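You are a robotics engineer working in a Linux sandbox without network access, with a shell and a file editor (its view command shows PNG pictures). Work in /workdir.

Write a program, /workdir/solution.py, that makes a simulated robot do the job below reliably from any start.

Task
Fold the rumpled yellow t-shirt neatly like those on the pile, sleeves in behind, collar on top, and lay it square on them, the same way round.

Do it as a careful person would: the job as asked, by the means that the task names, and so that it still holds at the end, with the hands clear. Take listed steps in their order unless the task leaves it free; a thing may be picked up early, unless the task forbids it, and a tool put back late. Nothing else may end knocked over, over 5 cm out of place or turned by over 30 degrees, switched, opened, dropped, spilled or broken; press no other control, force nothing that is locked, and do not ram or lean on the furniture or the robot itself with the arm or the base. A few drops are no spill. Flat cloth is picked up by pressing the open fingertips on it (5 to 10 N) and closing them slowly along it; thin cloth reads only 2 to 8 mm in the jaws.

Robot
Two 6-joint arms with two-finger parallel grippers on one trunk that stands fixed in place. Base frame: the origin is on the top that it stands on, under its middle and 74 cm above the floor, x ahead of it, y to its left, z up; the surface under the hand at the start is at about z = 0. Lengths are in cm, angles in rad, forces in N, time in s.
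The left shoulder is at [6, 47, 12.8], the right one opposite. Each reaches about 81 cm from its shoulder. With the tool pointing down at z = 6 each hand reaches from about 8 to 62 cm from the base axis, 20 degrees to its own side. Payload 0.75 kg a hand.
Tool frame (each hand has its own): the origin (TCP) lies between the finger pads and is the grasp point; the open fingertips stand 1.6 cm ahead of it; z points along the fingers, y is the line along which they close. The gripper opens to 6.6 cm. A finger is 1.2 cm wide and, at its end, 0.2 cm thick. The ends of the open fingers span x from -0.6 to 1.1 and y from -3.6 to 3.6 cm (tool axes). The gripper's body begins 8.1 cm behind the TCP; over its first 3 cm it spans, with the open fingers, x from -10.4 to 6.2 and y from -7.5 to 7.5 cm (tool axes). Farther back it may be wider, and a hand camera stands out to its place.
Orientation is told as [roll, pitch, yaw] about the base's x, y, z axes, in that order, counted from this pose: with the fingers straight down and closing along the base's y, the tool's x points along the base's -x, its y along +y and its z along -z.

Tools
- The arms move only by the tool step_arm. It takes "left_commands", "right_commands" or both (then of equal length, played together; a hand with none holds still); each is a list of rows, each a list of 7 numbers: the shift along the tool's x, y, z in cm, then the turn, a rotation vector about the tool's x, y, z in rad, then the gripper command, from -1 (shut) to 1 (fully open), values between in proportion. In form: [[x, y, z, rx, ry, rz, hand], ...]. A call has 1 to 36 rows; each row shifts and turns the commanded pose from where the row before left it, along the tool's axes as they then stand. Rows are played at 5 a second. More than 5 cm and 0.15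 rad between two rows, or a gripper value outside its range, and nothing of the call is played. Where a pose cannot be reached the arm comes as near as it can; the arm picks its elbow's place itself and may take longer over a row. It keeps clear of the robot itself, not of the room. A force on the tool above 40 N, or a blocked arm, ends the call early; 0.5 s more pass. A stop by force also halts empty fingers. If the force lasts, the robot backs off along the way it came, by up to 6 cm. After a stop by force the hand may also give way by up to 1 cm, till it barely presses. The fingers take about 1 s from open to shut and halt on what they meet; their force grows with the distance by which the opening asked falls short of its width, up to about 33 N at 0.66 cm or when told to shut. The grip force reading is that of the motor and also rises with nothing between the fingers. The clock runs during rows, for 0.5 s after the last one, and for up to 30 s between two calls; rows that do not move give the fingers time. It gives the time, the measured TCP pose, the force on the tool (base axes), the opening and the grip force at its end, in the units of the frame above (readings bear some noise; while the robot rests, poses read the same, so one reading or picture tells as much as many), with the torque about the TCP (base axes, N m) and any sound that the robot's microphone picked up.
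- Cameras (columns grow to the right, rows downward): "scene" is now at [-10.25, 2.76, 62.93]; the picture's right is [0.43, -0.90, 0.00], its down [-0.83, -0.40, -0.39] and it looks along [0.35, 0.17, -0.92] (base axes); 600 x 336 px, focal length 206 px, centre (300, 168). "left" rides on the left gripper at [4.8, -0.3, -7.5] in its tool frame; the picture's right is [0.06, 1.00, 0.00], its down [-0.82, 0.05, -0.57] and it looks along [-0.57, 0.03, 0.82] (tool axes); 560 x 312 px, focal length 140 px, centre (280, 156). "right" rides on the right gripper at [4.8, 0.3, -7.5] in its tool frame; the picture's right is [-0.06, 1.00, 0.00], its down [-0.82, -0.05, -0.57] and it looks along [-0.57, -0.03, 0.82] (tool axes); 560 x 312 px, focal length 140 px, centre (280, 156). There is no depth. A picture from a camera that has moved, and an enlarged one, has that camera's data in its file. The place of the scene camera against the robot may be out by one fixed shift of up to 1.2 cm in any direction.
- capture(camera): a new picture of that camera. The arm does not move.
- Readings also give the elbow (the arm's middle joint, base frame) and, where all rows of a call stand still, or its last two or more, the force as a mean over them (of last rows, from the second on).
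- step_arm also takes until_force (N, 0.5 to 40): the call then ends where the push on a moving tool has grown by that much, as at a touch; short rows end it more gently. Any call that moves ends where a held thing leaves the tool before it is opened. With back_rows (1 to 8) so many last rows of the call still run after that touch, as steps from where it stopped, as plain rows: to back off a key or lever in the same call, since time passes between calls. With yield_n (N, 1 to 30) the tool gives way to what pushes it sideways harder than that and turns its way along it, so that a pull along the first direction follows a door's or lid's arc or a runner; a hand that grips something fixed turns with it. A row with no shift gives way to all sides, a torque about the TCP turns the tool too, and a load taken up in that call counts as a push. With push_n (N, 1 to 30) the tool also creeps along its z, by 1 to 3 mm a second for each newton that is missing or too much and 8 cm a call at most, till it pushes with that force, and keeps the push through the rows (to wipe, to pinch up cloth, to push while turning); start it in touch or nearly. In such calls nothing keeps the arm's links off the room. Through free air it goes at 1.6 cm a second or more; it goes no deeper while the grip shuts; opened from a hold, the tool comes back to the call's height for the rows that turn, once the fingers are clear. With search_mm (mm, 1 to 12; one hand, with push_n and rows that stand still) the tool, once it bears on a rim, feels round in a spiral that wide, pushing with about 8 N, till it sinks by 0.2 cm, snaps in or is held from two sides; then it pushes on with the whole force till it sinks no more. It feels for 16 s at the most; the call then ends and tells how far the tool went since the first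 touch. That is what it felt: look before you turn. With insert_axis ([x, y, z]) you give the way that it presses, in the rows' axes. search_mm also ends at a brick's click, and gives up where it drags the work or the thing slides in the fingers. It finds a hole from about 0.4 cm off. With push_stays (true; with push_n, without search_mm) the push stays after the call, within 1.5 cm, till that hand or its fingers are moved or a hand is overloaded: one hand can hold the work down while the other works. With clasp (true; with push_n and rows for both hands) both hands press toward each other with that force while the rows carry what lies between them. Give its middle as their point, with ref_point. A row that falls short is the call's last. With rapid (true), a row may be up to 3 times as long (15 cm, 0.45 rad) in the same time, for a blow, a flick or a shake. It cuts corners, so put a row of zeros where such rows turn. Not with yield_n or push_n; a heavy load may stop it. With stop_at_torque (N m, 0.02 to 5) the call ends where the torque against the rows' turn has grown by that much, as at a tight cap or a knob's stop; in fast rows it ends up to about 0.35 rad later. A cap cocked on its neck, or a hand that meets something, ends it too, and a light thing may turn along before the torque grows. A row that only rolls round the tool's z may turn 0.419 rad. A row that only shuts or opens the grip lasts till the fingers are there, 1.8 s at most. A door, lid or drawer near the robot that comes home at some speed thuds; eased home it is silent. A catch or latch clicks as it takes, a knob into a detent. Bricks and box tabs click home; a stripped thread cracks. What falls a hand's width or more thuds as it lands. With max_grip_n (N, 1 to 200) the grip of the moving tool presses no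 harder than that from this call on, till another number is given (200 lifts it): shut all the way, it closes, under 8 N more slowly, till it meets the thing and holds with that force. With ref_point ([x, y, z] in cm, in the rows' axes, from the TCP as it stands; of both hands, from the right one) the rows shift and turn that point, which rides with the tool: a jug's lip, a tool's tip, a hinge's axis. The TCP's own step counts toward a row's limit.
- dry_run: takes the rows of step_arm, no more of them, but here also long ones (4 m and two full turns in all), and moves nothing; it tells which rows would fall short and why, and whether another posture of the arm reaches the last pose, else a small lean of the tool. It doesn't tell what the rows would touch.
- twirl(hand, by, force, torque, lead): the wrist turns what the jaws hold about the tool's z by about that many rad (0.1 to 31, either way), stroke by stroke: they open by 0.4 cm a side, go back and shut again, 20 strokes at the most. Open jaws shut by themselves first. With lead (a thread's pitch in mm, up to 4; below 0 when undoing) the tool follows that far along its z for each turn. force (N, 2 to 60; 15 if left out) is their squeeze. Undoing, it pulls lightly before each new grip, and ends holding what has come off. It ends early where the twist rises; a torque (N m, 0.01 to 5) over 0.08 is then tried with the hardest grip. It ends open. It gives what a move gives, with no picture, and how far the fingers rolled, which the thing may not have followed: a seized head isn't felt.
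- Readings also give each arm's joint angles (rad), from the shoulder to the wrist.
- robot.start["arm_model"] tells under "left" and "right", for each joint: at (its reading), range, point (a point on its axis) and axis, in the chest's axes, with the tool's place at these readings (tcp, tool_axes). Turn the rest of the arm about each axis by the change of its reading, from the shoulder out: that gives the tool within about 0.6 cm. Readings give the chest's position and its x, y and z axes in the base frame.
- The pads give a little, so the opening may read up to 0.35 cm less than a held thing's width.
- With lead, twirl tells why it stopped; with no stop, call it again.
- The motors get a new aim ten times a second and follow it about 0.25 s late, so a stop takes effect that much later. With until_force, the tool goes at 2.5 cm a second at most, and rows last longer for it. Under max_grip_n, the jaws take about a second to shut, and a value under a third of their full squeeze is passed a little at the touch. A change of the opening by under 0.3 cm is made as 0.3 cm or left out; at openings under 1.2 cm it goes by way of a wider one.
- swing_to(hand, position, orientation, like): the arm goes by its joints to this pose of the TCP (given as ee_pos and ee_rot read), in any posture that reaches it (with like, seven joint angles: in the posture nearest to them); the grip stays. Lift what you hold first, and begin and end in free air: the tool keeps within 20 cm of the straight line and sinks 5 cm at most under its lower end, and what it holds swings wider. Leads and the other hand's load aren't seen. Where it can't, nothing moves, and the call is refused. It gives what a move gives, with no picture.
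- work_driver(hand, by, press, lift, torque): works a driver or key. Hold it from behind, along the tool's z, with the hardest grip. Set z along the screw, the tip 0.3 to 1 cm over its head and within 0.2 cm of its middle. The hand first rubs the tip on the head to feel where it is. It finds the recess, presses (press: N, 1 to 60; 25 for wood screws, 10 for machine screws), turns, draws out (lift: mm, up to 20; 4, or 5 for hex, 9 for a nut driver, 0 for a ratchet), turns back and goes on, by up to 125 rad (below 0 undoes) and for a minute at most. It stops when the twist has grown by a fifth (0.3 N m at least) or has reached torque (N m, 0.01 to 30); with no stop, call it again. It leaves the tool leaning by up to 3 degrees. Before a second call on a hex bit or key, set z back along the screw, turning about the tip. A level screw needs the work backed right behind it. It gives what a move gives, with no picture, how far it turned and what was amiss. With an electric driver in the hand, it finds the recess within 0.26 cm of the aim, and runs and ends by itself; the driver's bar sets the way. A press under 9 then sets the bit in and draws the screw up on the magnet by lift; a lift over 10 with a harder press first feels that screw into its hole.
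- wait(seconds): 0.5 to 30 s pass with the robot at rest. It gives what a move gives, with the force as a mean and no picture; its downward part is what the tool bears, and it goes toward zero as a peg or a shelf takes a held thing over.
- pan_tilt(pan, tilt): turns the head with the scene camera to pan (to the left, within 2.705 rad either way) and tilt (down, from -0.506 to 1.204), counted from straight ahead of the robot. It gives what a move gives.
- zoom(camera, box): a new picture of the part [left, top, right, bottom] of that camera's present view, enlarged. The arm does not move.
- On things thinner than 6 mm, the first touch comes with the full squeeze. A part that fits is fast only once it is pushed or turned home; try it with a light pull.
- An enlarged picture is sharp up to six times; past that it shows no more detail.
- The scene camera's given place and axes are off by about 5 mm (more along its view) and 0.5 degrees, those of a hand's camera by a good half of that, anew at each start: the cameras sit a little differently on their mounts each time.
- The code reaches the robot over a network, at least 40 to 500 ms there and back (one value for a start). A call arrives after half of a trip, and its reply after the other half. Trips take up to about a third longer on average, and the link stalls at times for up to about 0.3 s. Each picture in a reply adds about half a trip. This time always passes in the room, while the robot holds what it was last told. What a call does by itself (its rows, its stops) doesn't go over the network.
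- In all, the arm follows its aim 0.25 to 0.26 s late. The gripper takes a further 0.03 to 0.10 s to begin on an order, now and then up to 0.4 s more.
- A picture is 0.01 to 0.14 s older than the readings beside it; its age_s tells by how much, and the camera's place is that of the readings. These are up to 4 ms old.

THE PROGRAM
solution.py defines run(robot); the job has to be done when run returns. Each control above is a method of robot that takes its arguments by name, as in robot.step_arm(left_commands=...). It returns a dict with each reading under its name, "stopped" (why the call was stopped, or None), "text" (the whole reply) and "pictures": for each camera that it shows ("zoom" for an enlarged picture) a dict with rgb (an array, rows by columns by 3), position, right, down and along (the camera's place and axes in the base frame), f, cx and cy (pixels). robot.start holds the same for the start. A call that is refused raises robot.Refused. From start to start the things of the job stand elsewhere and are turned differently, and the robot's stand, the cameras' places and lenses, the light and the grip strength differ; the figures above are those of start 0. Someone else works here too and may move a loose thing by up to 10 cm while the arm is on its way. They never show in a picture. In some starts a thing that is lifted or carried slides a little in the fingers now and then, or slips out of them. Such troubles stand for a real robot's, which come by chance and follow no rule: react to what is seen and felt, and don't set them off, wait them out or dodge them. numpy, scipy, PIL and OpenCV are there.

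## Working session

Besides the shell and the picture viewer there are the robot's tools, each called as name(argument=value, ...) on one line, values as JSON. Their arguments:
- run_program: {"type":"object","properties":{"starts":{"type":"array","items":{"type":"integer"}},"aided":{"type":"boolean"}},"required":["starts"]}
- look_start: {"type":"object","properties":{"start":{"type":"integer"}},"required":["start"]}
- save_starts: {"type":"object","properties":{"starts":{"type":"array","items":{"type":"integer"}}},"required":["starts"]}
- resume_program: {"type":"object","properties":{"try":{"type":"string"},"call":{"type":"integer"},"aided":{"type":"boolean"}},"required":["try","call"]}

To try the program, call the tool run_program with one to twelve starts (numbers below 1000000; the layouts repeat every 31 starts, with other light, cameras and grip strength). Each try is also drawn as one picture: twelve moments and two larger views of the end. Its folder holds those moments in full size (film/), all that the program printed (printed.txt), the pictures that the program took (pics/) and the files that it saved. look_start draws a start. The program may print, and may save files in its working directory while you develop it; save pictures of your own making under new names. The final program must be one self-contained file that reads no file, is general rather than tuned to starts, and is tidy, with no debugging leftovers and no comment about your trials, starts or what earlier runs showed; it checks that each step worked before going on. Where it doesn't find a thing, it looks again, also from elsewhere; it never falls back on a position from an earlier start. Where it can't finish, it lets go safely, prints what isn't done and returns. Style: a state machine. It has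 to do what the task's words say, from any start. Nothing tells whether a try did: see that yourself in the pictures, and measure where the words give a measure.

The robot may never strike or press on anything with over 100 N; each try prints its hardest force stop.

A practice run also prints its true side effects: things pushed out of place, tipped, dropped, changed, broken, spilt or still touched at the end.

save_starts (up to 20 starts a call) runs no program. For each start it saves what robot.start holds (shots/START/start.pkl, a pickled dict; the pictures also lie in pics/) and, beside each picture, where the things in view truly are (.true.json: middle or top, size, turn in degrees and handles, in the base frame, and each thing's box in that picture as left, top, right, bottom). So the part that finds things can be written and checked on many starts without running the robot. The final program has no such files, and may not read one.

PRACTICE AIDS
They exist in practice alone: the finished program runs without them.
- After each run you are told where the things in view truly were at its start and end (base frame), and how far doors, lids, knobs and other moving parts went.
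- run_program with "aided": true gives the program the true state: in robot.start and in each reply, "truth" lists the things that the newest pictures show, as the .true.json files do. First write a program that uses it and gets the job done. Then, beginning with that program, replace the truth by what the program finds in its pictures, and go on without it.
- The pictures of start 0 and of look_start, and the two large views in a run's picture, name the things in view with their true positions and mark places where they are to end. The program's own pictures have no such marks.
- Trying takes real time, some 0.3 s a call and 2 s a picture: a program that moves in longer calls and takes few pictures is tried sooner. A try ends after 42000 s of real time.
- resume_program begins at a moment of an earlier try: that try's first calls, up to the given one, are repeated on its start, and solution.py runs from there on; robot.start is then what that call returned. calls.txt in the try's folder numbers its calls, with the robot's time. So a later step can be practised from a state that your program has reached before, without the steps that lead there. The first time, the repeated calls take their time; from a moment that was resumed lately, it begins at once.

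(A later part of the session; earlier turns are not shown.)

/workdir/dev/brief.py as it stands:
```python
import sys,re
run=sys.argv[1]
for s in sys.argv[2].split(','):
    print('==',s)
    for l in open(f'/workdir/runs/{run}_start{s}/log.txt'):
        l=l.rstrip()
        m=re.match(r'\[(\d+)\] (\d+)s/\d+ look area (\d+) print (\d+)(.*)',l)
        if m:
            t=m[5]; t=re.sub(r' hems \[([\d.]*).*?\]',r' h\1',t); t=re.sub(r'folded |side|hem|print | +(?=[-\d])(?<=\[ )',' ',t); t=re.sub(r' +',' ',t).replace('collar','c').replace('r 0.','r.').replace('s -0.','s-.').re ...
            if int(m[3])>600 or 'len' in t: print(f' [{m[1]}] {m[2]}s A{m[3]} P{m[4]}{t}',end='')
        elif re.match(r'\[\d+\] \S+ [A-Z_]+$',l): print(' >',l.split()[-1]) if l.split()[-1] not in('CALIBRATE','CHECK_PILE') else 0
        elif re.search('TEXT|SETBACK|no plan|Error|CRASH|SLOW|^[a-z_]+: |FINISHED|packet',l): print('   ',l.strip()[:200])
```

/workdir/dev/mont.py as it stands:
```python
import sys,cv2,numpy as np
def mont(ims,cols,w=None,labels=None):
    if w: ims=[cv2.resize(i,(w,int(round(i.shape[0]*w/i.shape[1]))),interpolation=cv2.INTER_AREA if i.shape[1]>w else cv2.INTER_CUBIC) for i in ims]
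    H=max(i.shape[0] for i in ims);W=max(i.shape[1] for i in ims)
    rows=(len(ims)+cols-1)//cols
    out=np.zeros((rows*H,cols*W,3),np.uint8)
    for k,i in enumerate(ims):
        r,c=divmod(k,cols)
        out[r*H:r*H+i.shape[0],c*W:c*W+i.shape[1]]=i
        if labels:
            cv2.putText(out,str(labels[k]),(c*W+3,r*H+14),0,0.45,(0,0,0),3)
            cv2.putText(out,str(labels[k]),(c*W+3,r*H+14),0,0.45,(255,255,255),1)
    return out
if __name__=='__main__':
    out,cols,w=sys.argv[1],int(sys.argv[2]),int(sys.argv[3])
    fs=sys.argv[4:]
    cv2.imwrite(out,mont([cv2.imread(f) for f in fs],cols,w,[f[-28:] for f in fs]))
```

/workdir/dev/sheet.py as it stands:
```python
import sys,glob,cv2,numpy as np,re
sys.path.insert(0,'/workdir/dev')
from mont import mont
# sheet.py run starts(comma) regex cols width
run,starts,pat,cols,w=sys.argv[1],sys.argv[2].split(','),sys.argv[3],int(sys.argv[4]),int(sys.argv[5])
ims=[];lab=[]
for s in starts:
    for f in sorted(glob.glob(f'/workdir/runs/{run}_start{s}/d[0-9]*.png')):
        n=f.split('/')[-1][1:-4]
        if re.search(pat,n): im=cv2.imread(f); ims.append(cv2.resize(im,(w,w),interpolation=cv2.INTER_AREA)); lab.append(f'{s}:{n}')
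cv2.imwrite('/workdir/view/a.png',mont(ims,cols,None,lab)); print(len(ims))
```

```bash
cd /workdir; for s in 56 40 12 45 60 52 36; do echo == $s; grep -A1 'folded (' runs/026_start$s/log.txt | grep -v '^--' | sed -e 's/look area.*| folded//' -e 's/hem(r [0-9.]* s/(s/' -e 's/ r [0-9.]* b/ b/g' -e 's/ *truth */    /' -e 's/open [0-9.]*//' | cut -c1-200 | grep -v '() len' | tail -n +2; done
```

```text
== 56
[64] 105s/2191  (1,) len 43.3 top 1.1 (s -0.00) side-1(16.3..15.2 b 0.2) side1(9.9..9.1 b 0.2) print [ -0.2 -14. ] wr 0
    neck (0.2 -0.6 0.2) own (-14.4 -42.3 1.2) (1.7 -42.0 0.1) (-3.7 -8.5 0.1) (-23.5 -9.0 1.3) top 1.9  corners (9.7 -1.9 0.8) (-23.5 -9.0 1.3) (-14.8 -42.4 0.2) (8.2 -43.3 0.9)
[77] 126s/2449  (1, -1) len 42.4 top 1.0 (s -0.01) side-1(9.7..8.8 b 0.5) side1(9.6..8.8 b 0.2) print [  0.1 -13.2] wr 0
    neck (0.2 -0.3 0.2) own (-3.7 -41.7 0.2) (1.9 -41.5 0.2) (-4.1 -8.0 0.1) (2.4 -7.0 0.7) top 2.3  corners (9.0 -0.8 1.0) (-9.6 -0.9 0.9) (-9.4 -41.6 0.6) (8.7 -41.7 0.3)
[91] 149s/2937  (1, -1) len 21.8 top 1.2 (s 0.06) side-1(10.3..8.9 b 1.0) side1(10.3..8.9 b 0.2) print [  0.5 -13. ] wr 0
    neck (0.1 0.1 0.2) own (-4.9 -9.4 0.1) (1.1 -9.5 0.2) (-3.5 -6.1 1.2) (3.8 -6.1 2.1) top 3.6  corners (9.5 -0.7 0.7) (-9.7 -0.3 0.9) (-9.5 -19.9 1.6) (9.1 -20.5 1.8)
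[107] 178s/3822  (1, -1) len 21.6 top 1.4 (s 0.07) side-1(10.1..7.9 b 0.4) side1(10.6..8.4 b 0.2) print [  0.5 -12.6] wr 0
    neck (0.0 0.3 0.2) own (-4.5 -8.6 0.1) (1.6 -9.2 0.2) (-2.9 -5.5 1.2) (4.2 -5.7 2.1) top 3.7  corners (9.7 -0.3 0.8) (-9.8 -0.8 0.8) (-8.6 -20.4 0.4) (9.5 -20.1 1.9)
== 40
[72] 136s/2695  (1,) len 42.7 top 1.6 (s 0.07) side-1(16.7..15.1 b 0.1) side1(9.4..9.8 b 0.4) print [  0.8 -12.9] wr 0
    neck (-1.1 -0.6 0.2) own (-12.0 -42.2 0.5) (3.2 -41.0 0.4) (-2.9 -7.8 0.1) (-23.5 -10.6 1.1) top 2.6  corners (8.9 -0.9 1.0) (-23.5 -10.6 1.1) (-14.1 -42.7 1.2) (9.0 -41.4 0.2)
[85] 161s/3220  (1, -1) len 41.8 top 2.1 (s 0.10) side-1(10.3..10.8 b 0.9) side1(8.5..9.0 b 0.2) print [  0.2 -11.5] wr 0
    neck (-1.9 -0.1 0.2) own (-9.4 -41.8 0.2) (2.3 -39.8 0.4) (-4.0 -7.3 0.1) (0.4 -7.4 1.3) top 3.2  corners (8.0 -0.0 1.1) (-10.4 -0.5 1.5) (-10.3 -42.3 0.3) (8.0 -40.4 0.2)
[99] 188s/3843  (1, -1) len 21.4 top 1.1 (s 0.05) side-1(10.3..8.5 b 0.4) side1(10.7..8.8 b 0.1) print [  1.3 -12.2] wr 0
    neck (-1.0 0.0 0.2) own (-3.5 -13.7 0.2) (3.3 -7.9 0.4) (-3.4 -6.2 0.4) (1.5 -6.5 2.8) top 4.2  corners (9.9 -0.3 0.8) (-9.2 -0.3 1.9) (-8.8 -21.1 1.8) (9.9 -20.2 1.2)
[116] 218s/4413  (1, -1) len 21.1 top 1.2 (s 0.03) side-1(10.3..8.2 b 0.2) side1(10.7..8.7 b 0.1) print [  1.2 -12.2] wr 0
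    neck (-1.1 0.2 0.2) own (-3.4 -13.2 0.2) (3.6 -7.7 0.4) (-3.1 -5.7 0.4) (1.5 -6.4 2.8) top 4.1  corners (9.9 -0.2 0.9) (-10.0 -0.7 1.1) (-9.0 -20.6 1.9) (9.9 -20.1 1.2)
== 12
[63] 116s/2317  (1,) len 42.8 top 1.3 (s -0.01) side-1(15.8..15.2 b 0.1) side1(8.6..10.3 b 0.1) print [  1.1 -14.8] wr 0
    neck (-0.5 -0.5 0.2) own (-12.8 -42.2 0.5) (4.7 -42.9 0.5) (-6.6 -10.0 0.1) (-22.7 -12.2 0.9) top 2.2  corners (8.4 -1.2 0.6) (-22.7 -12.2 0.9) (-15.0 -42.5 0.2) (10.0 -42.5 0.2)
[76] 140s/2645  (1, -1) len 42.6 top 1.5 (s -0.08) side-1(11.2..11.0 b 0.5) side1(7.9..7.7 b 0.1) print [  0.1 -14.6] wr 0
    neck (-0.8 -0.2 0.2) own (-8.0 -41.6 0.2) (2.0 -42.9 0.5) (-8.0 -8.9 0.1) (-0.5 -8.9 1.3) top 2.4  corners (7.7 -1.3 0.1) (-10.2 -1.8 1.5) (-11.4 -41.8 0.5) (7.4 -42.9 0.6)
[90] 167s/3348  (1, -1) len 20.7 top 1.2 (s -0.03) side-1(11.8..9.6 b 0.6) side1(9.4..6.8 b 0.4) print [  0.8 -13.4] wr 0
    neck (-0.6 0.2 0.2) own (-5.3 -10.8 0.2) (1.9 -10.3 0.4) (-6.3 -5.9 1.6) (-0.6 -6.6 2.2) top 3.9  corners (8.5 -0.6 0.5) (-12.1 -2.1 0.6) (-11.6 -18.8 1.2) (8.0 -19.9 1.1)
[106] 193s/3934  (1, -1) len 20.6 top 1.3 (s -0.03) side-1(11.7..10.0 b 0.8) side1(9.4..7.7 b 0.6) print [  0.6 -13.1] wr 0
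    neck (-0.5 0.2 0.2) own (-5.1 -10.4 0.1) (2.3 -10.3 0.4) (-5.9 -5.5 1.5) (-0.5 -6.4 2.2) top 4.0  corners (9.3 -1.2 0.5) (-12.1 -2.0 0.6) (-11.9 -18.4 1.6) (8.2 -19.8 1.3)
== 45
[64] 121s/2430  (1,) len 42.1 top 2.4 (s 0.01) side-1(17.7..14.8 b 0.1) side1(8.8..10.1 b 0.2) print [  0.5 -13.1] wr 0
    neck (-1.0 -0.3 0.2) own (-13.3 -42.1 0.8) (2.0 -40.4 0.2) (-5.8 -8.7 0.7) (-23.7 -10.3 1.3) top 2.4  corners (8.2 -0.4 1.0) (-23.7 -10.3 1.3) (-14.5 -42.2 1.0) (9.9 -40.2 0.2)
[77] 145s/2774  (1, -1) len 41.5 top 2.4 (s 0.01) side-1(10.6..10.6 b 0.5) side1(7.5..7.5 b 0.5) print [ -0.4 -12.5] wr 0
    neck (-1.7 -0.0 0.2) own (-6.9 -41.5 0.2) (0.1 -40.1 0.2) (-7.8 -8.2 0.3) (0.3 -7.6 1.4) top 2.6  corners (6.5 0.1 1.3) (-11.2 -0.4 0.9) (-10.3 -41.5 0.2) (7.7 -40.3 1.0)
[90] 170s/3488  (1, -1) len 21.1 top 1.8 (s -0.04) side-1(11.2..10.0 b 0.5) side1(8.5..7.3 b 0.7) print [ -0.6 -12.6] wr 0
    neck (-1.2 0.3 0.2) own (-5.9 -10.7 0.1) (1.0 -9.0 0.1) (-6.4 -5.9 1.8) (0.2 -6.3 2.3) top 3.8  corners (7.4 -0.4 2.3) (-10.7 0.3 1.3) (-11.2 -18.6 1.6) (7.0 -20.9 1.2)
[107] 198s/4029  (1, -1) len 21.0 top 1.7 (s -0.05) side-1(11.3..10.7 b 0.4) side1(8.4..8.0 b 0.8) print [ -0.9 -12.6] wr 0
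    neck (-1.5 0.2 0.2) own (-5.7 -10.5 0.1) (1.1 -9.0 0.1) (-6.3 -5.7 1.6) (0.2 -6.4 2.3) top 3.8  corners (7.0 -0.4 2.6) (-11.3 0.1 1.1) (-11.4 -18.6 1.9) (6.8 -21.0 1.9)
== 60
[63] 133s/2522  (1,) len 41.8 top 2.0 (s -0.01) side-1(16.7..15.0 b 0.2) side1(8.2..9.5 b 0.2) print [  0.5 -12.3] wr 0
    neck (-0.4 -0.5 0.2) own (-13.4 -40.8 1.1) (2.2 -41.3 1.1) (-5.3 -9.7 0.1) (-24.1 -7.9 1.3) top 2.2  corners (7.8 -0.6 1.1) (-24.1 -7.9 1.3) (-14.7 -41.2 0.2) (8.9 -40.5 0.9)
[76] 160s/2990  (1, -1) len 41.6 top 1.7 (s -0.04) side-1(10.6..10.7 b 0.8) side1(7.7..7.8 b 0.2) print [ -0.1 -12.5] wr 0
    neck (-1.3 -0.0 0.2) own (-7.4 -41.1 0.2) (-0.2 -41.2 0.2) (-7.4 -8.9 0.1) (0.9 -6.1 1.5) top 3.4  corners (6.8 -0.4 1.9) (-12.0 -1.3 1.0) (-10.9 -41.8 1.3) (6.7 -41.1 1.2)
[90] 191s/3747  (1, -1) len 19.5 top 1.5 (s 0.05) side-1(11.4..9.4 b 0.8) side1(9.3..7.2 b 0.3) print [  0.4 -11.6] wr 0
    neck (-0.9 0.4 0.2) own (-7.3 -12.8 0.1) (1.5 -10.9 0.1) (-6.8 -6.5 2.1) (0.7 -5.1 2.4) top 4.6  corners (7.3 0.0 1.7) (-11.6 -0.5 1.2) (-9.9 -19.5 0.7) (8.1 -18.7 0.8)
[106] 219s/4346  (1, -1) len 19.9 top 1.2 (s 0.03) side-1(11.8..10.8 b 0.9) side1(9.1..8.1 b 0.1) print [  0.6 -12.1] wr 0
    neck (-1.2 0.1 0.2) own (-7.9 -13.2 0.1) (1.0 -11.0 0.1) (-7.2 -6.9 2.1) (0.3 -5.4 2.0) top 4.5  corners (7.1 -0.2 1.5) (-11.7 -0.9 1.2) (-10.3 -20.0 1.1) (8.3 -18.7 0.4)
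== 52
    neck (-0.1 -0.3 0.2) own (-13.6 -41.6 0.7) (16.1 -38.5 0.2) (14.2 -10.3 0.1) (-16.4 -11.8 0.1) top 3.0  corners (16.1 -38.5 0.2) (17.2 -4.7 0.5) (-17.0 -4.5 1.1) (-14.5 -42.0 0.9)
[80] 139s/2530  (-1,) len 42.3 top 1.3 (s 0.01) side-1(8.6..10.4 b 0.3) side1(15.8..15.2 b 0.2) print [ -0.1 -13.8] wr 0
    neck (-1.0 -0.3 0.2) own (-7.2 -42.8 0.2) (15.0 -42.2 0.9) (23.6 -8.8 -0.4) (5.1 -10.4 0.1) top 2.4  corners (23.6 -8.8 -0.4) (-8.5 -0.6 2.1) (-9.9 -42.9 1.3) (15.0 -42.2 0.9)
[94] 162s/2942  (-1, 1) len 41.7 top 1.1 (s 0.11) side-1(8.6..8.9 b 0.2) side1(10.0..10.3 b 0.5) print [  0.6 -12.8] wr 0
    neck (-0.1 -0.1 0.2) own (-5.6 -42.5 0.2) (4.2 -41.2 0.8) (-3.1 -6.5 0.6) (5.3 -10.3 0.1) top 2.9  corners (10.8 -1.2 0.6) (-8.3 -0.8 1.1) (-8.8 -42.4 0.8) (10.5 -41.8 1.1)
[108] 186s/3625  (-1, 1) len 20.7 top 1.6 (s -0.16) side-1(9.6..14.4 b 0.3) side1(10.7..10.5 b 1.3) print [ -0.7 -12.4] wr 0
    neck (-0.1 0.1 0.2) own (-7.2 -9.5 0.2) (5.9 -12.3 0.1) (-2.4 -4.9 1.4) (3.9 -9.3 1.4) top 3.7  corners (11.4 -2.7 0.4) (-8.8 0.5 0.8) (-11.6 -18.2 1.3) (8.2 -21.3 1.2)
== 36
[65] 107s/2218  (1,) len 42.2 top 2.4 (s 0.12) side-1(16.3..15.1 b 0.1) side1(7.4..10.5 b 0.5) print [  0.9 -12.1] wr 0
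    neck (-1.8 -0.6 0.2) own (-11.2 -42.0 0.4) (1.3 -41.1 0.2) (-7.1 -9.2 0.1) (-23.2 -12.3 1.4) top 2.9  corners (6.9 -0.1 1.1) (-23.1 -12.2 0.6) (-14.3 -42.8 0.3) (10.5 -40.3 0.2)
[78] 129s/2474  (1, -1) len 42.2 top 1.5 (s 0.16) side-1(9.4..11.5 b 1.7) side1(5.8..7.9 b 0.7) print [ -0.6 -11.6] wr 0
    neck (-2.2 -1.0 0.2) own (-10.2 -41.5 0.2) (-0.6 -41.2 0.2) (-9.3 -8.2 0.1) (-0.4 -8.6 0.5) top 3.3  corners (6.0 -0.6 0.8) (-11.7 -1.7 1.1) (-11.3 -42.2 0.3) (7.6 -41.0 1.1)
[93] 157s/3057  (-1,) len 42.5 top 1.5 (s 0.15) side-1(8.6..9.5 b 0.6) side1(11.5..16.0 b 0.1) print [  0.  -12.4] wr 0
    neck (-2.4 -0.6 0.2) own (-7.4 -42.3 0.2) (12.6 -40.6 0.2) (21.0 -11.1 0.5) (6.1 -10.7 0.2) top 3.0  corners (21.0 -11.1 0.5) (-9.0 -0.0 0.9) (-9.2 -42.7 0.7) (15.0 -40.3 0.3)
[106] 178s/3547  (-1, 1) len 42.8 top 1.4 (s 0.08) side-1(8.0..8.8 b 0.2) side1(9.4..10.1 b 1.8) print [  1.  -12.2] wr 0
    neck (-1.2 -0.9 0.2) own (-6.7 -42.2 0.2) (6.0 -40.7 0.5) (2.3 -7.1 0.8) (6.5 -10.9 0.2) top 3.3  corners (10.5 -2.7 0.9) (-7.7 -0.0 1.1) (-8.3 -42.6 0.6) (10.2 -40.6 1.2)
```

```bash
cd /workdir; python dev/brief.py 026 33 34 39 | cut -c1-230; python dev/sheet.py 026 33,34,39 '.' 7 270; grep -E 'plan|pile' runs/026_start34/log.txt | cut -c1-220
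```

```text
== 33
 > SHAKE_OUT
 [35] 60s A975 P18 c 0.11 h9.3 > LAY_BY_SHOULDERS
    TEXT 41 stopped in row 7 (right hand): the held thing left the tool; the commanded pose is now the measured one
    SETBACK [41] 76s/1688 l [19.1 28.4 39.3] w0.32 q[ 1.1 -0.4  1.4 -0.2  1.9  0.2] | r [22.5  5.2 37.8] w0.00 q[ 1.5  0.1  1.2 -0.6  1.   0.8]
    lay_by_shoulders: a move was stopped: stopped in row 7 (right hand): the held thing left the tool; the commanded pose is now the measured one
 > RECOVER
 > SHAKE_OUT
 [78] 139s A787 P33 c 0.11 h11.8 > LAY_BY_SHOULDERS
 [93] 170s A1346 P60 c 0.35 h0.5 > GIVE_UP
    FINISHED [93] 170s/3790 setbacks 1
16
   pile [13.1 23.3] 179 strips {'1l': (121.5, [21.0, -7.0], 90), '1r': (11.5, [19.0, -14.0], -112), '-1l': (84.9, [21.0, -6.0], 112), '-1r': (24.3, [23.0, -16.0], -105)}
   plan [57.3, 38.5] 0.6 ['right', ([27.0, -25.0], -60)] {'r': [(144, 20), (104, 84), (54, 12)]} 0.1s
   plan [37.9, 63.2] 0.7 [([18.0, -9.0], -15)] {'r': [(54, 12), (39, 0), (39, 0)], 'l': [(-50, 35), (-95, 12), (-95, 12)]} 0.3s
   plan [50.9, 228.1] 12.7 [([30.0, -11.0], -128)] {'l': [(-82, 50), (-108, 84), (-107, 12)], 'r': [(-2, 0), (3, 36), (3, 24)]} 0.3s
   plan [57.3, 38.5] 0.3 ['right', ([27.0, -25.0], -60)] {'r': [(57, 20), (57, 84), (47, 12)]} 0.1s
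   plan [37.9, 63.2] 0.4 [([18.0, -9.0], -15)] {'r': [(47, 12), (39, 0), (39, 0)], 'l': [(-57, 15), (-94, 12), (-94, 12)]} 0.3s
   plan [30.1, 166.8] 1.5 [([28.0, -15.0], -128)] {'l': [(-77, 20), (-61, 48), (-61, 36)], 'r': [(-19, 5), (7, 84), (7, 12)]} 0.2s
Not done: the shirt does not lie neatly folded on the pile.
```

View /workdir/view/a.png

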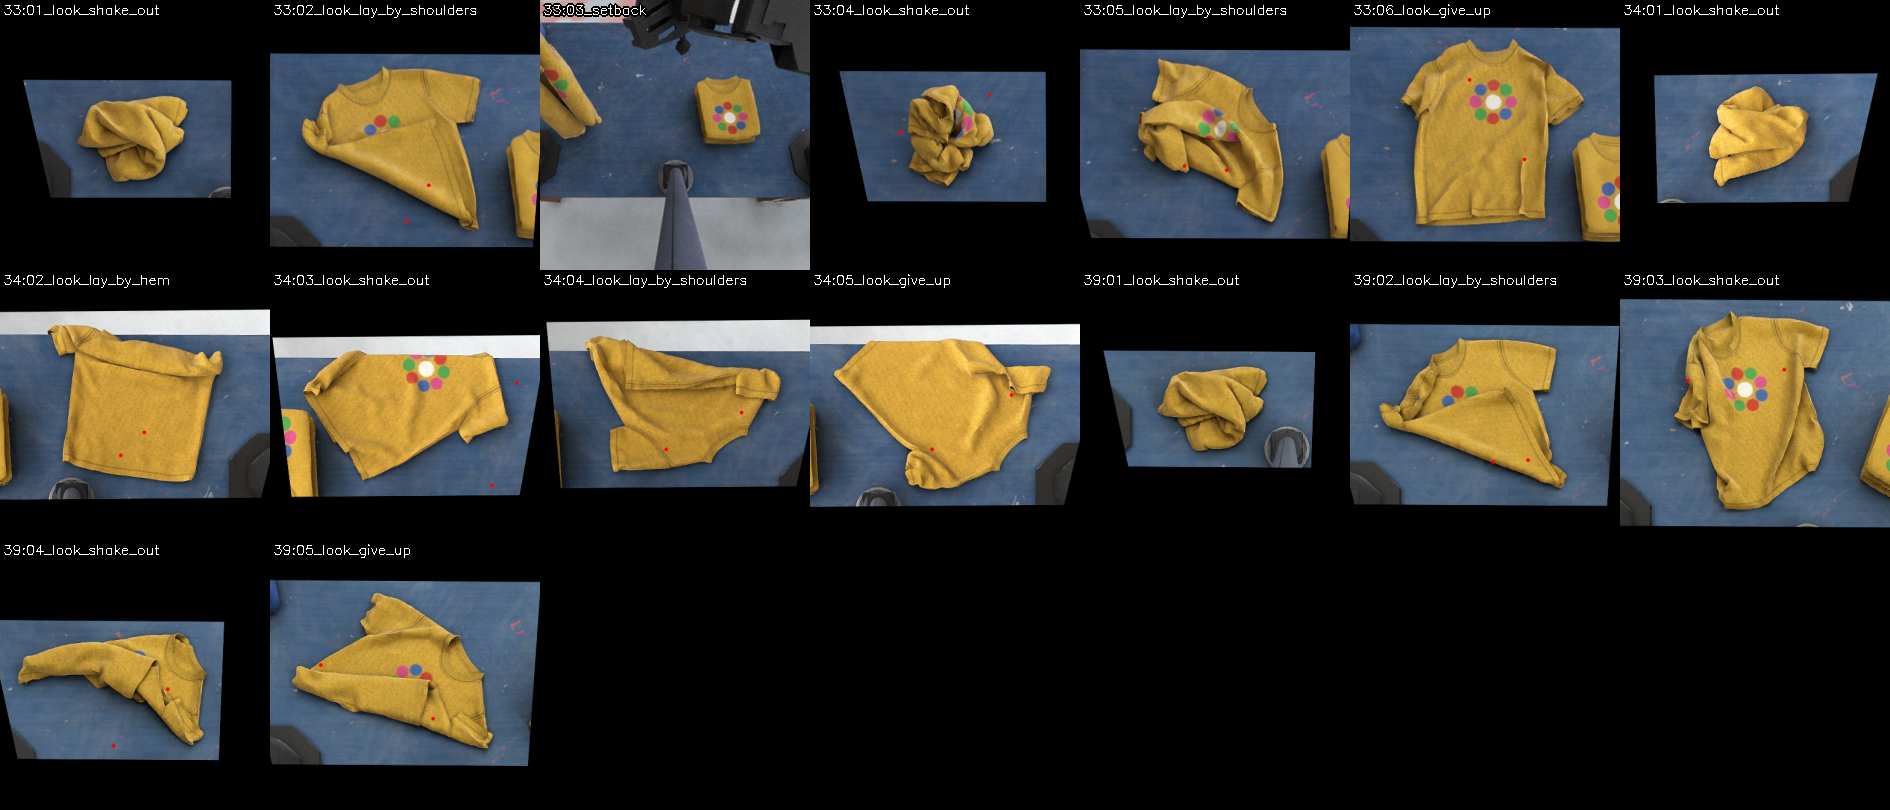

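View /workdir/runs/026_start34/film.png

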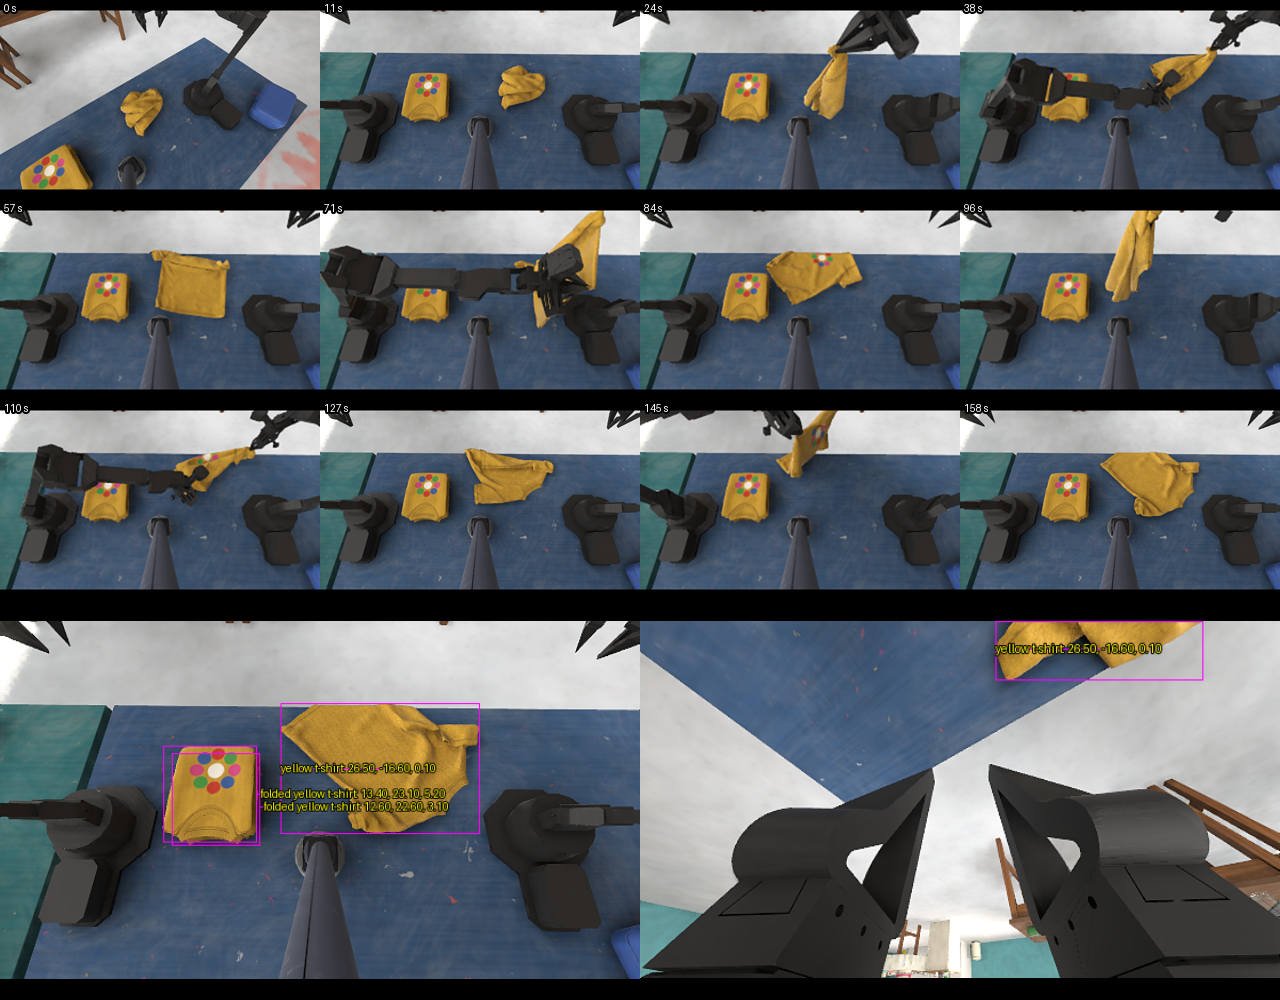

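```bash
cd /workdir; for s in 56 40 12 45 60; do echo == $s; grep -E 'truth hands|plan \[0.0, 0.0\]' runs/026_start$s/log.txt | sed -e 's/ *truth//' -e 's/open.*//' | cut -c1-220; done; cat dev/allfake.sh; sed -n 1,200p dev/puppet.py | cut -c1-240; cat dev/fake.py | cut -c1-240
```

```text
== 56
   plan [0.0, 0.0] 10.5 [] {'l': [(0.5, -0.0, -0.8), (0.7, -0.3, -0.6), (0.7, -0.3, -0.6), (0.7, -0.0, -0.7)], 'r': [(0.5, -0.0, -0.8), (0.9, -0.2, -0.4), (0.7, -0.3, -0.6), (0.5, -0.0, -0.8)]} 0.1s
 hands(0.0 0.0 22.7) neck (0.2 5.2 8.1) own (-6.6 2.7 9.9) (4.8 4.2 9.4) (-2.5 4.6 12.7) (2.8 5.8 13.5) top 26.7 
 hands(0.0 0.0 23.6) neck (2.1 5.2 8.7) own (-5.3 3.0 9.3) (6.3 3.9 10.7) (-1.1 4.5 12.6) (3.9 5.8 14.1) top 28.0 
 hands(0.0 0.0 14.9) neck (0.7 10.3 2.2) own (-5.9 7.4 4.4) (5.0 9.9 4.0) (-2.0 8.1 6.8) (2.9 8.9 7.0) top 18.9 
 hands(0.0 0.0 7.5) neck (-0.8 16.7 6.4) own (-8.3 13.3 6.4) (3.8 15.3 7.3) (-3.0 11.1 7.0) (2.0 12.0 7.8) top 11.1 
== 40
   plan [0.0, 0.0] 16.0 [] {'l': [(0.5, -0.2, -0.8), (0.7, -0.3, -0.6), (0.9, -0.2, -0.4), (0.7, -0.0, -0.7)], 'r': [(0.5, -0.1, -0.8), (0.7, -0.3, -0.6), (0.7, -0.3, -0.6), (0.5, 0.0, -0.8)]} 0.1s
 hands(0.0 0.0 23.1) neck (-1.2 5.8 10.6) own (-7.8 1.4 10.2) (5.3 1.3 13.1) (-1.7 4.4 13.3) (1.2 6.3 16.9) top 27.9 
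 hands(0.0 0.0 23.4) neck (0.1 5.4 10.0) own (-6.6 1.0 9.0) (6.3 1.3 13.2) (-0.6 4.4 12.9) (1.8 6.1 16.6) top 28.0 
 hands(0.0 0.0 14.5) neck (-2.1 9.0 2.9) own (-7.5 5.0 6.6) (4.9 7.1 6.1) (-2.6 8.3 6.2) (0.7 8.3 8.9) top 17.9 
 hands(0.0 0.0 7.7) neck (-1.8 14.9 6.5) own (-8.1 12.7 7.6) (5.5 12.9 7.1) (-2.1 11.4 8.8) (1.1 10.0 8.6) top 11.5 
== 12
   plan [0.0, 0.0] 21.9 [] {'l': [(0.5, -0.2, -0.8), (0.5, -0.4, -0.7), (1.0, 0.2, -0.0), (0.7, 0.2, -0.7)], 'r': [(0.5, -0.0, -0.8), (0.9, -0.2, -0.4), (0.7, -0.3, -0.6), (0.5, 0.0, -0.8)]} 0.1s
 hands(0.0 0.0 22.4) neck (0.1 5.9 10.1) own (-8.2 3.4 8.9) (8.9 1.0 9.1) (-3.9 5.2 13.7) (-1.4 5.7 14.1) top 25.9 
 hands(0.0 0.0 22.8) neck (1.8 5.2 9.9) own (-6.2 1.9 6.6) (10.5 0.5 11.3) (-2.4 4.0 12.6) (-1.1 5.1 12.8) top 27.6 
 hands(0.0 0.0 13.4) neck (0.0 10.7 3.8) own (-5.8 7.4 5.2) (9.2 5.4 3.3) (-3.3 8.1 7.4) (-3.7 9.7 6.8) top 17.7 
 hands(0.0 0.0 7.7) neck (-1.4 15.4 7.6) own (-8.5 14.2 6.1) (9.6 14.7 5.7) (-4.4 10.5 7.1) (-4.8 11.9 8.0) top 11.0 
== 45
   plan [0.0, 0.0] 16.3 [] {'l': [(0.5, -0.2, -0.8), (0.5, -0.4, -0.7), (0.9, -0.0, -0.4), (0.7, -0.0, -0.7)], 'r': [(0.5, -0.2, -0.8), (0.9, -0.2, -0.4), (0.7, -0.3, -0.6), (0.5, -0.0, -0.8)]} 0.1s
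 hands(0.0 0.0 22.9) neck (-1.7 6.2 9.9) own (-6.7 4.3 8.8) (6.1 1.6 10.6) (-4.3 5.2 14.0) (1.3 6.3 15.0) top 26.3 
 hands(0.0 0.0 23.4) neck (-1.7 5.6 9.9) own (-7.0 2.8 8.8) (7.4 1.8 11.3) (-3.7 4.3 12.9) (0.5 5.7 15.0) top 26.3 
 hands(0.0 0.0 14.8) neck (-1.4 10.6 3.6) own (-6.3 9.1 2.9) (7.6 6.3 6.5) (-3.3 9.4 6.8) (0.4 8.9 8.6) top 17.6 
 hands(0.0 0.0 7.4) neck (-1.9 15.8 7.1) own (-7.5 16.1 7.3) (7.0 12.7 7.0) (-3.7 12.4 8.4) (-0.1 11.0 9.5) top 10.7 
== 60
   plan [0.0, 0.0] 12.9 [] {'l': [(0.5, 0.0, -0.8), (0.5, -0.4, -0.7), (0.7, -0.3, -0.6), (0.5, -0.3, -0.8)], 'r': [(0.5, -0.0, -0.8), (0.9, -0.2, -0.4), (0.5, -0.4, -0.7), (0.4, -0.5, -0.7)]} 0.1s
 hands(0.0 0.0 23.0) neck (-0.7 5.5 11.3) own (-6.5 -1.0 19.8) (4.7 2.6 9.4) (-4.8 5.2 18.0) (1.5 6.2 16.3) top 27.1 
 hands(0.0 0.0 23.6) neck (-1.1 5.1 12.1) own (-6.2 -1.2 20.8) (5.7 2.4 10.3) (-5.0 4.8 17.6) (0.7 5.9 16.7) top 27.8 
 hands(0.0 0.0 14.0) neck (-0.1 8.6 3.6) own (-5.2 -0.2 11.0) (5.1 6.8 4.7) (-4.6 6.3 8.6) (1.6 7.0 9.1) top 18.3 
 hands(0.0 0.0 8.2) neck (-0.2 14.0 6.7) own (-5.5 1.3 6.4) (6.3 14.1 7.7) (-5.0 7.8 8.0) (1.2 8.5 8.9) top 12.2 
#!/bin/bash
# usage: allfake.sh starts
cd /workdir; echo $1 | tr ',' '\n' | xargs -P2 -I{} sh -c 'python dev/fake.py {} "dict(TIME_LIMIT=400,verbose=2,MOST_SETBACKS=0)" > /tmp/fake_{}.txt 2>&1'
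python - $1 <<'PY'
import sys,re
for s in sys.argv[1].split(','):
    o=s.rjust(2)+' '; st=''
    for l in open(f'/tmp/fake_{s}.txt'):
        m=re.match(r'\[\d+\] \S+ ([A-Z_]+)$',l.strip())
        if m: st=m[1]; o+='' if st in('CALIBRATE','CHECK_PILE') else '|'+{'SHAKE_OUT':'sh','LAY_BY_SHOULDERS':'ls','LAY_BY_HEM':'lh','FOLD_FIRST_SIDE':'f1','FOLD_SECOND_SIDE':'f2','FOLD_IN_HALF':'half','SHIFT_PACKET':'shift','LAY_ON_PILE':'pile'}.get(st,st)+' '
        m=re.match(r'\s+plan \[(.*?)\] (\S+) (\[.*?\]) \{',l)
        if m: o+='%.0f+%.0f '%(min(map(float,m[1].split(','))),float(m[2]))+(re.sub(r'\.0|[ \[\]\']','',m[3])+' ' if st in('FOLD_FIRST_SIDE','LAY_BY_SHOULDERS') else '')
        if 'no plan' in l: o+='NOPLAN'+l.split('plan')[1].strip()[:60]+' '
        if 'Error' in l: o+=l.strip()[:80]
    print(o[:300])
PY


class Puppet:
    """Paints a make-believe shirt into the pictures and lifts low poses clear of the real one."""
    def __init__(S, r, air, V):
        S.r = r; S.air = air; S.V = V; S.Refused = r.Refused; S.shape = None; S.mark = None; S.cmd = {}; S.shut = {}; S.start = S.fix(dict(r.start)); S.heap = None
        for s in SIDES: S.sync(s, S.start)
    def up(S, p): return p + UP * 9 * np.clip(1 - p[2] / 25, 0, 1) * S.air
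    def down(S, p): return p - UP * 9 * np.clip(1 - (p[2] - 9) / 16, 0, 1) * S.air
    def axes(S, o, s): return Rotation.from_euler('xyz', o[s + '_ee_rot']).as_matrix() @ TOOL_DOWN
    def sync(S, s, o): S.cmd[s] = np.array(o[s + '_ee_pos'], float), S.axes(o, s)
    def fix(S, o):
        for s in SIDES:
            if s + '_ee_pos' in o: o[s + '_ee_pos'] = S.down(np.array(o[s + '_ee_pos'], float)).tolist()
            if S.shut.get(s) and s + '_grip_width' in o: o[s + '_grip_width'] = 1.2
        return o
    def pan_tilt(S, **k): return S.fix(S.r.pan_tilt(**k))
    def wait(S, **k):
        o = S.fix(S.r.wait(**k))
        for s in SIDES: S.sync(s, o)
        return o
    def swing_to(S, **k):
        o = S.fix(S.r.swing_to(**k)); S.cmd[k['hand']] = np.array(k['position']), Rotation.from_euler('xyz', k['orientation']).as_matrix() @ TOOL_DOWN; return o
    def step_arm(S, **k):
        for s in SIDES:
            rows = []
            for r in k.get(s + '_commands', []):
                p, R = S.cmd[s]; q = p + R @ r[:3]; d = R.T @ (S.up(q) - S.up(p)); rows.append([*d.tolist(), *r[3:]]); S.cmd[s] = q, R @ turn(r[3:6]); S.shut[s] = r[6] == -1
            if rows: k[s + '_commands'] = rows
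        return S.fix(S.r.step_arm(**k))
    def paint(S, p):
        p = dict(p); v = View(p); im = v.rgb.copy()
        if S.shape is not None:
            m = widened(yellow(im) & ~v.covered_by(S.pile.corners(1.2)), 9) & ~v.covered_by(S.pile.corners(1.2)); ring = widened(m, 15) & ~m & ~v.covered_by(S.pile.corners(1.2))
            if m.any(): im[widened(m, 9) & ~v.covered_by(S.pile.corners(1.2))] = np.median(im[ring], 0)
            for poly in S.shape: cv2.fillPoly(im, [np.round(16 * (v.pixel(at_height(poly, .5)) - .5)).astype(np.int32)], (220, 170, 50), cv2.LINE_AA, 4)
            off = S.table.top.distance(v.on_plane(np.stack(np.indices(im.shape[:2])[::-1], -1) + .5, .5 * UP, UP)) > 0.2; im[off] = v.rgb[off]
            if S.mark is not None: cv2.fillPoly(im, [v.pixel(at_height(S.mark + 4.4 * direction(np.linspace(0, 6.28, 30)), .5)).astype(np.int32)], (200, 60, 120))
        p['rgb'] = im; return p
    def capture(S, **k): o = S.fix(S.r.capture(**k)); o['pictures'] = {c: S.paint(p) for c, p in o['pictures'].items()}; return o
    def zoom(S, **k): o = S.fix(S.r.zoom(**k)); o['pictures'] = {c: S.paint(p) for c, p in o['pictures'].items()}; return o
    def planned(S, job, best): S.pile = job.eyes.pile; S.table = job.eyes.table
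    def trail(S, side, F): S.first = side; S.mark = None; S.shape = [F.world([(-1, 0), (1, 0), (7, -25), (5, -41), (0, -45), (-7, -30)])]
    def after(S, st, job):
        G = job.laid_in; O = resampled(OUTLINE, .4)
        if st is State.SHAKE_OUT:
            e = {s: job.plan.legs[-1][s][-1][0][:2] for s in SIDES}; a, b = e[S.first], e[OTHER[S.first]]; back = unit(job.plan.legs[-1][S.first][0][0][:2] - a)
            g = 1 if np.cross(at_height(b - a, 0), at_height(back, 0))[2] > 0 else -1; c, h = np.array([-23. * g, -12]), np.array([13.5 * g, -41.5])
            F = Frame((0, 0), heading(b - a) - heading(Frame((0, 0), 0).world(h - c))); F = Frame((a + b) / 2 - F.world((c + h) / 2), F.angle); W = F.world(O); d = (W - a) @ back
            S.shape = [W - np.minimum(d, 0)[:, None] * back, W - (np.maximum(d, 0) + 2 * np.minimum(d, 0))[:, None] * back]; S.mark = F.world((0, -12)) if g > 0 else None; S.flip = g < 0
        elif st in (State.LAY_BY_SHOULDERS, State.LAY_BY_HEM):
            if st is State.LAY_BY_SHOULDERS and (S.flip or S.V.get('hem')): O[:, 1] = np.minimum(O[:, 1], -4)
            S.shape = [G.world(O)]; S.mark = G.world((0, -14.6))
        elif st in (State.FOLD_FIRST_SIDE, State.FOLD_SECOND_SIDE):
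            for w in job.folded: O[:, 0] = w * np.minimum(w * O[:, 0], 9.0 + O[:, 1] / 33)
            S.shape = [G.world(O)]; S.mark = G.world((0, -14.6))
        elif st is State.FOLD_IN_HALF:
            O[:, 0] = np.clip(O[:, 0], -9.2, 9.2); O[:, 1] = np.maximum(O[:, 1], -21.5); G = G.moved((0, -HALF_FOLD_TRAVEL)); S.shape = [G.world(O)]; S.mark = G.world((0, -14.6))
        elif st is State.SHIFT_PACKET:
            (s, w), = job.plan.legs[0].items(); d = (w[-1][0] - job.plan.starts[s][0])[:2]; S.shape = [S.shape[0] + d]; S.mark = S.mark + d
        elif st in (State.LAY_ON_PILE,): S.shape = []; S.mark = None
# kinematic stand-in robot for smoke tests: replays given pictures
import sys,pickle,numpy as np,cv2,json,glob; sys.path.insert(0,'/workdir/dev')
from sol import *
def scene(s):
    f=glob.glob(f'/workdir/runs/006_start{s}/D.pkl')
    if f: return pickle.load(open(f[0],'rb'))['scene']
    f=sorted(glob.glob(sorted(glob.glob(f'/workdir/runs/01[2-9]_start{s}'))[-1]+'/pics/*_scene.png')); f=[x for x in f if int(x.split('/')[-1][:3])>=9][0]
    d=json.load(open(f[:-4]+'.json')); d['rgb']=cv2.imread(f)[...,::-1].copy(); return d
class Fake:
    class Refused(Exception): pass
    def __init__(S,s):
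        S.start=pickle.load(open((glob.glob(f'/workdir/shots/{s}/start.pkl')+['/workdir/shots/25/start.pkl'])[0],'rb')); S.P=scene(s); S.R={k:v for k,v in S.start.items() if k not in('pictures','text')}; S.t=0
    def out(S,**k): return {**S.R,'time':S.t,'stopped':None,'text':'time',**k}
    def pan_tilt(S,pan,tilt): return S.out()
    def wait(S,seconds): return S.out()
    def swing_to(S,hand,position,orientation,like=None): S.R[hand+'_ee_pos']=position; S.R[hand+'_ee_rot']=orientation; return S.out()
    def capture(S,camera): return S.out(pictures={camera:dict(S.P)})
    def zoom(S,camera,box):
        p=dict(S.P); k=min(600/(box[2]-box[0]),336/(box[3]-box[1])); c=np.array([box[0]+box[2],box[1]+box[3]])/2; t=np.array([300,168])-k*c
        p['rgb']=cv2.warpAffine(p['rgb'],np.array([[k,0,t[0]],[0,k,t[1]]]),(600,336)); p['f']*=k; p['cx']=p['cx']*k+t[0]; p['cy']=p['cy']*k+t[1]
        return S.out(pictures={'zoom':p})
    def step_arm(S,**k):
        for s in SIDES:
            rows=k.get(s+'_commands')
            if not rows: continue
            assert len(rows)<=36
            p=np.array(S.R[s+'_ee_pos'],float); R=Rotation.from_euler('xyz',S.R[s+'_ee_rot']).as_matrix()@TOOL_DOWN
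            for r in rows:
                assert np.linalg.norm(r[:3])<=5 and np.linalg.norm(r[3:6])<=.15 and -1<=r[6]<=1,r
                p=p+R@r[:3]; R=R@turn(r[3:6]); sp=arm_posture(s,p+R@FINGERTIP,R)[0]; assert sp<59.8,(s,p,sp)
            S.R[s+'_ee_pos']=p.tolist(); S.R[s+'_ee_rot']=Rotation.from_matrix(R@TOOL_DOWN).as_euler('xyz').tolist(); S.R[s+'_grip_width']=max(.3,(rows[-1][6]+1)*3.3); n=len(rows)
        S.t+=n*.2+.7; return S.out()
if __name__=='__main__':
    import devsol as D,os,time
    for s in sys.argv[1].split(','):
        os.makedirs(f'/workdir/runs/fake_start{s}',exist_ok=True); os.chdir(f'/workdir/runs/fake_start{s}'); os.system('rm -f d*.png')
        V={**D.BASE,'verbose':0,**eval(sys.argv[2] if len(sys.argv)>2 else '{}')}; p=D.Puppet(Fake(int(s)),False,V); j=D.Dev(p,V,p); print('=====',s); j.run()
```

```bash
cd /workdir; for s in 56 40 12 45 60 52 36 55 58 33 39 34; do awk -v s=$s '$5>190{printf "%s:%s(%sr %ss %s) ", s,$1,$3,$4,$5}' runs/026_start$s/times.txt; echo; done | cut -c1-400; sed -n 92,108p runs/026_start56/times.txt; cat dev/looks.py | cut -c1-260
```

```text
56:100(6r 6.9s 397) 
40:16(9r 2.6s 199) 
12:114(6r 7.1s 281) 12:123(6r 7.1s 196) 
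45:116(6r 7.4s 269) 








92 step_arm 8 2.6 6
93 step_arm 8 2.4 6
94 step_arm 8 2.1 5
95 step_arm 1 0.8 2
96 step_arm 2 0.9 18
97 step_arm 3 1.2 54
98 step_arm 5 1.6 94
99 step_arm 6 2.3 149
100 step_arm 6 6.9 397
101 step_arm 5 1.6 59
102 step_arm 5 1.5 56
103 step_arm 5 1.6 27
104 step_arm 6 1.8 4
105 step_arm 6 1.9 4
106 capture 0 0.0 2
107 zoom 0 0.0 2
108 step_arm 7 2.5 5
import sys,glob,json,re,os; sys.path.insert(0,'/workdir/dev')
from sol import *
from mont import mont
def pic(f): d=json.load(open(f[:-4]+'.json')); d['rgb']=cv2.imread(f)[...,::-1].copy(); return d
class Replay:
    def capture(S,camera): return {'pictures':{'scene':S.scene}}
    def zoom(S,camera,box): return {'pictures':{'zoom':S.z}}
def looks(d):
    """(call, eyes) for each scene+zoom pair of a run"""
    m=re.search(r'cal (\[.*?\])',open(d+'/log.txt').read()); R=Replay(); e=Eyes(R)
    if m: e.correction=np.array(eval(m[1]))
    for f in sorted(glob.glob(d+'/pics/*_scene.png')):
        n=int(os.path.basename(f)[:3]); z=f'{d}/pics/{n+1:03d}_zoom.png'
        if not os.path.exists(z): continue
        R.scene,R.z=pic(f),pic(z); e.capture()
        if e.pile is None: e.find_pile(); e.table=Table(e.overview)
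        yield n+1,e
```

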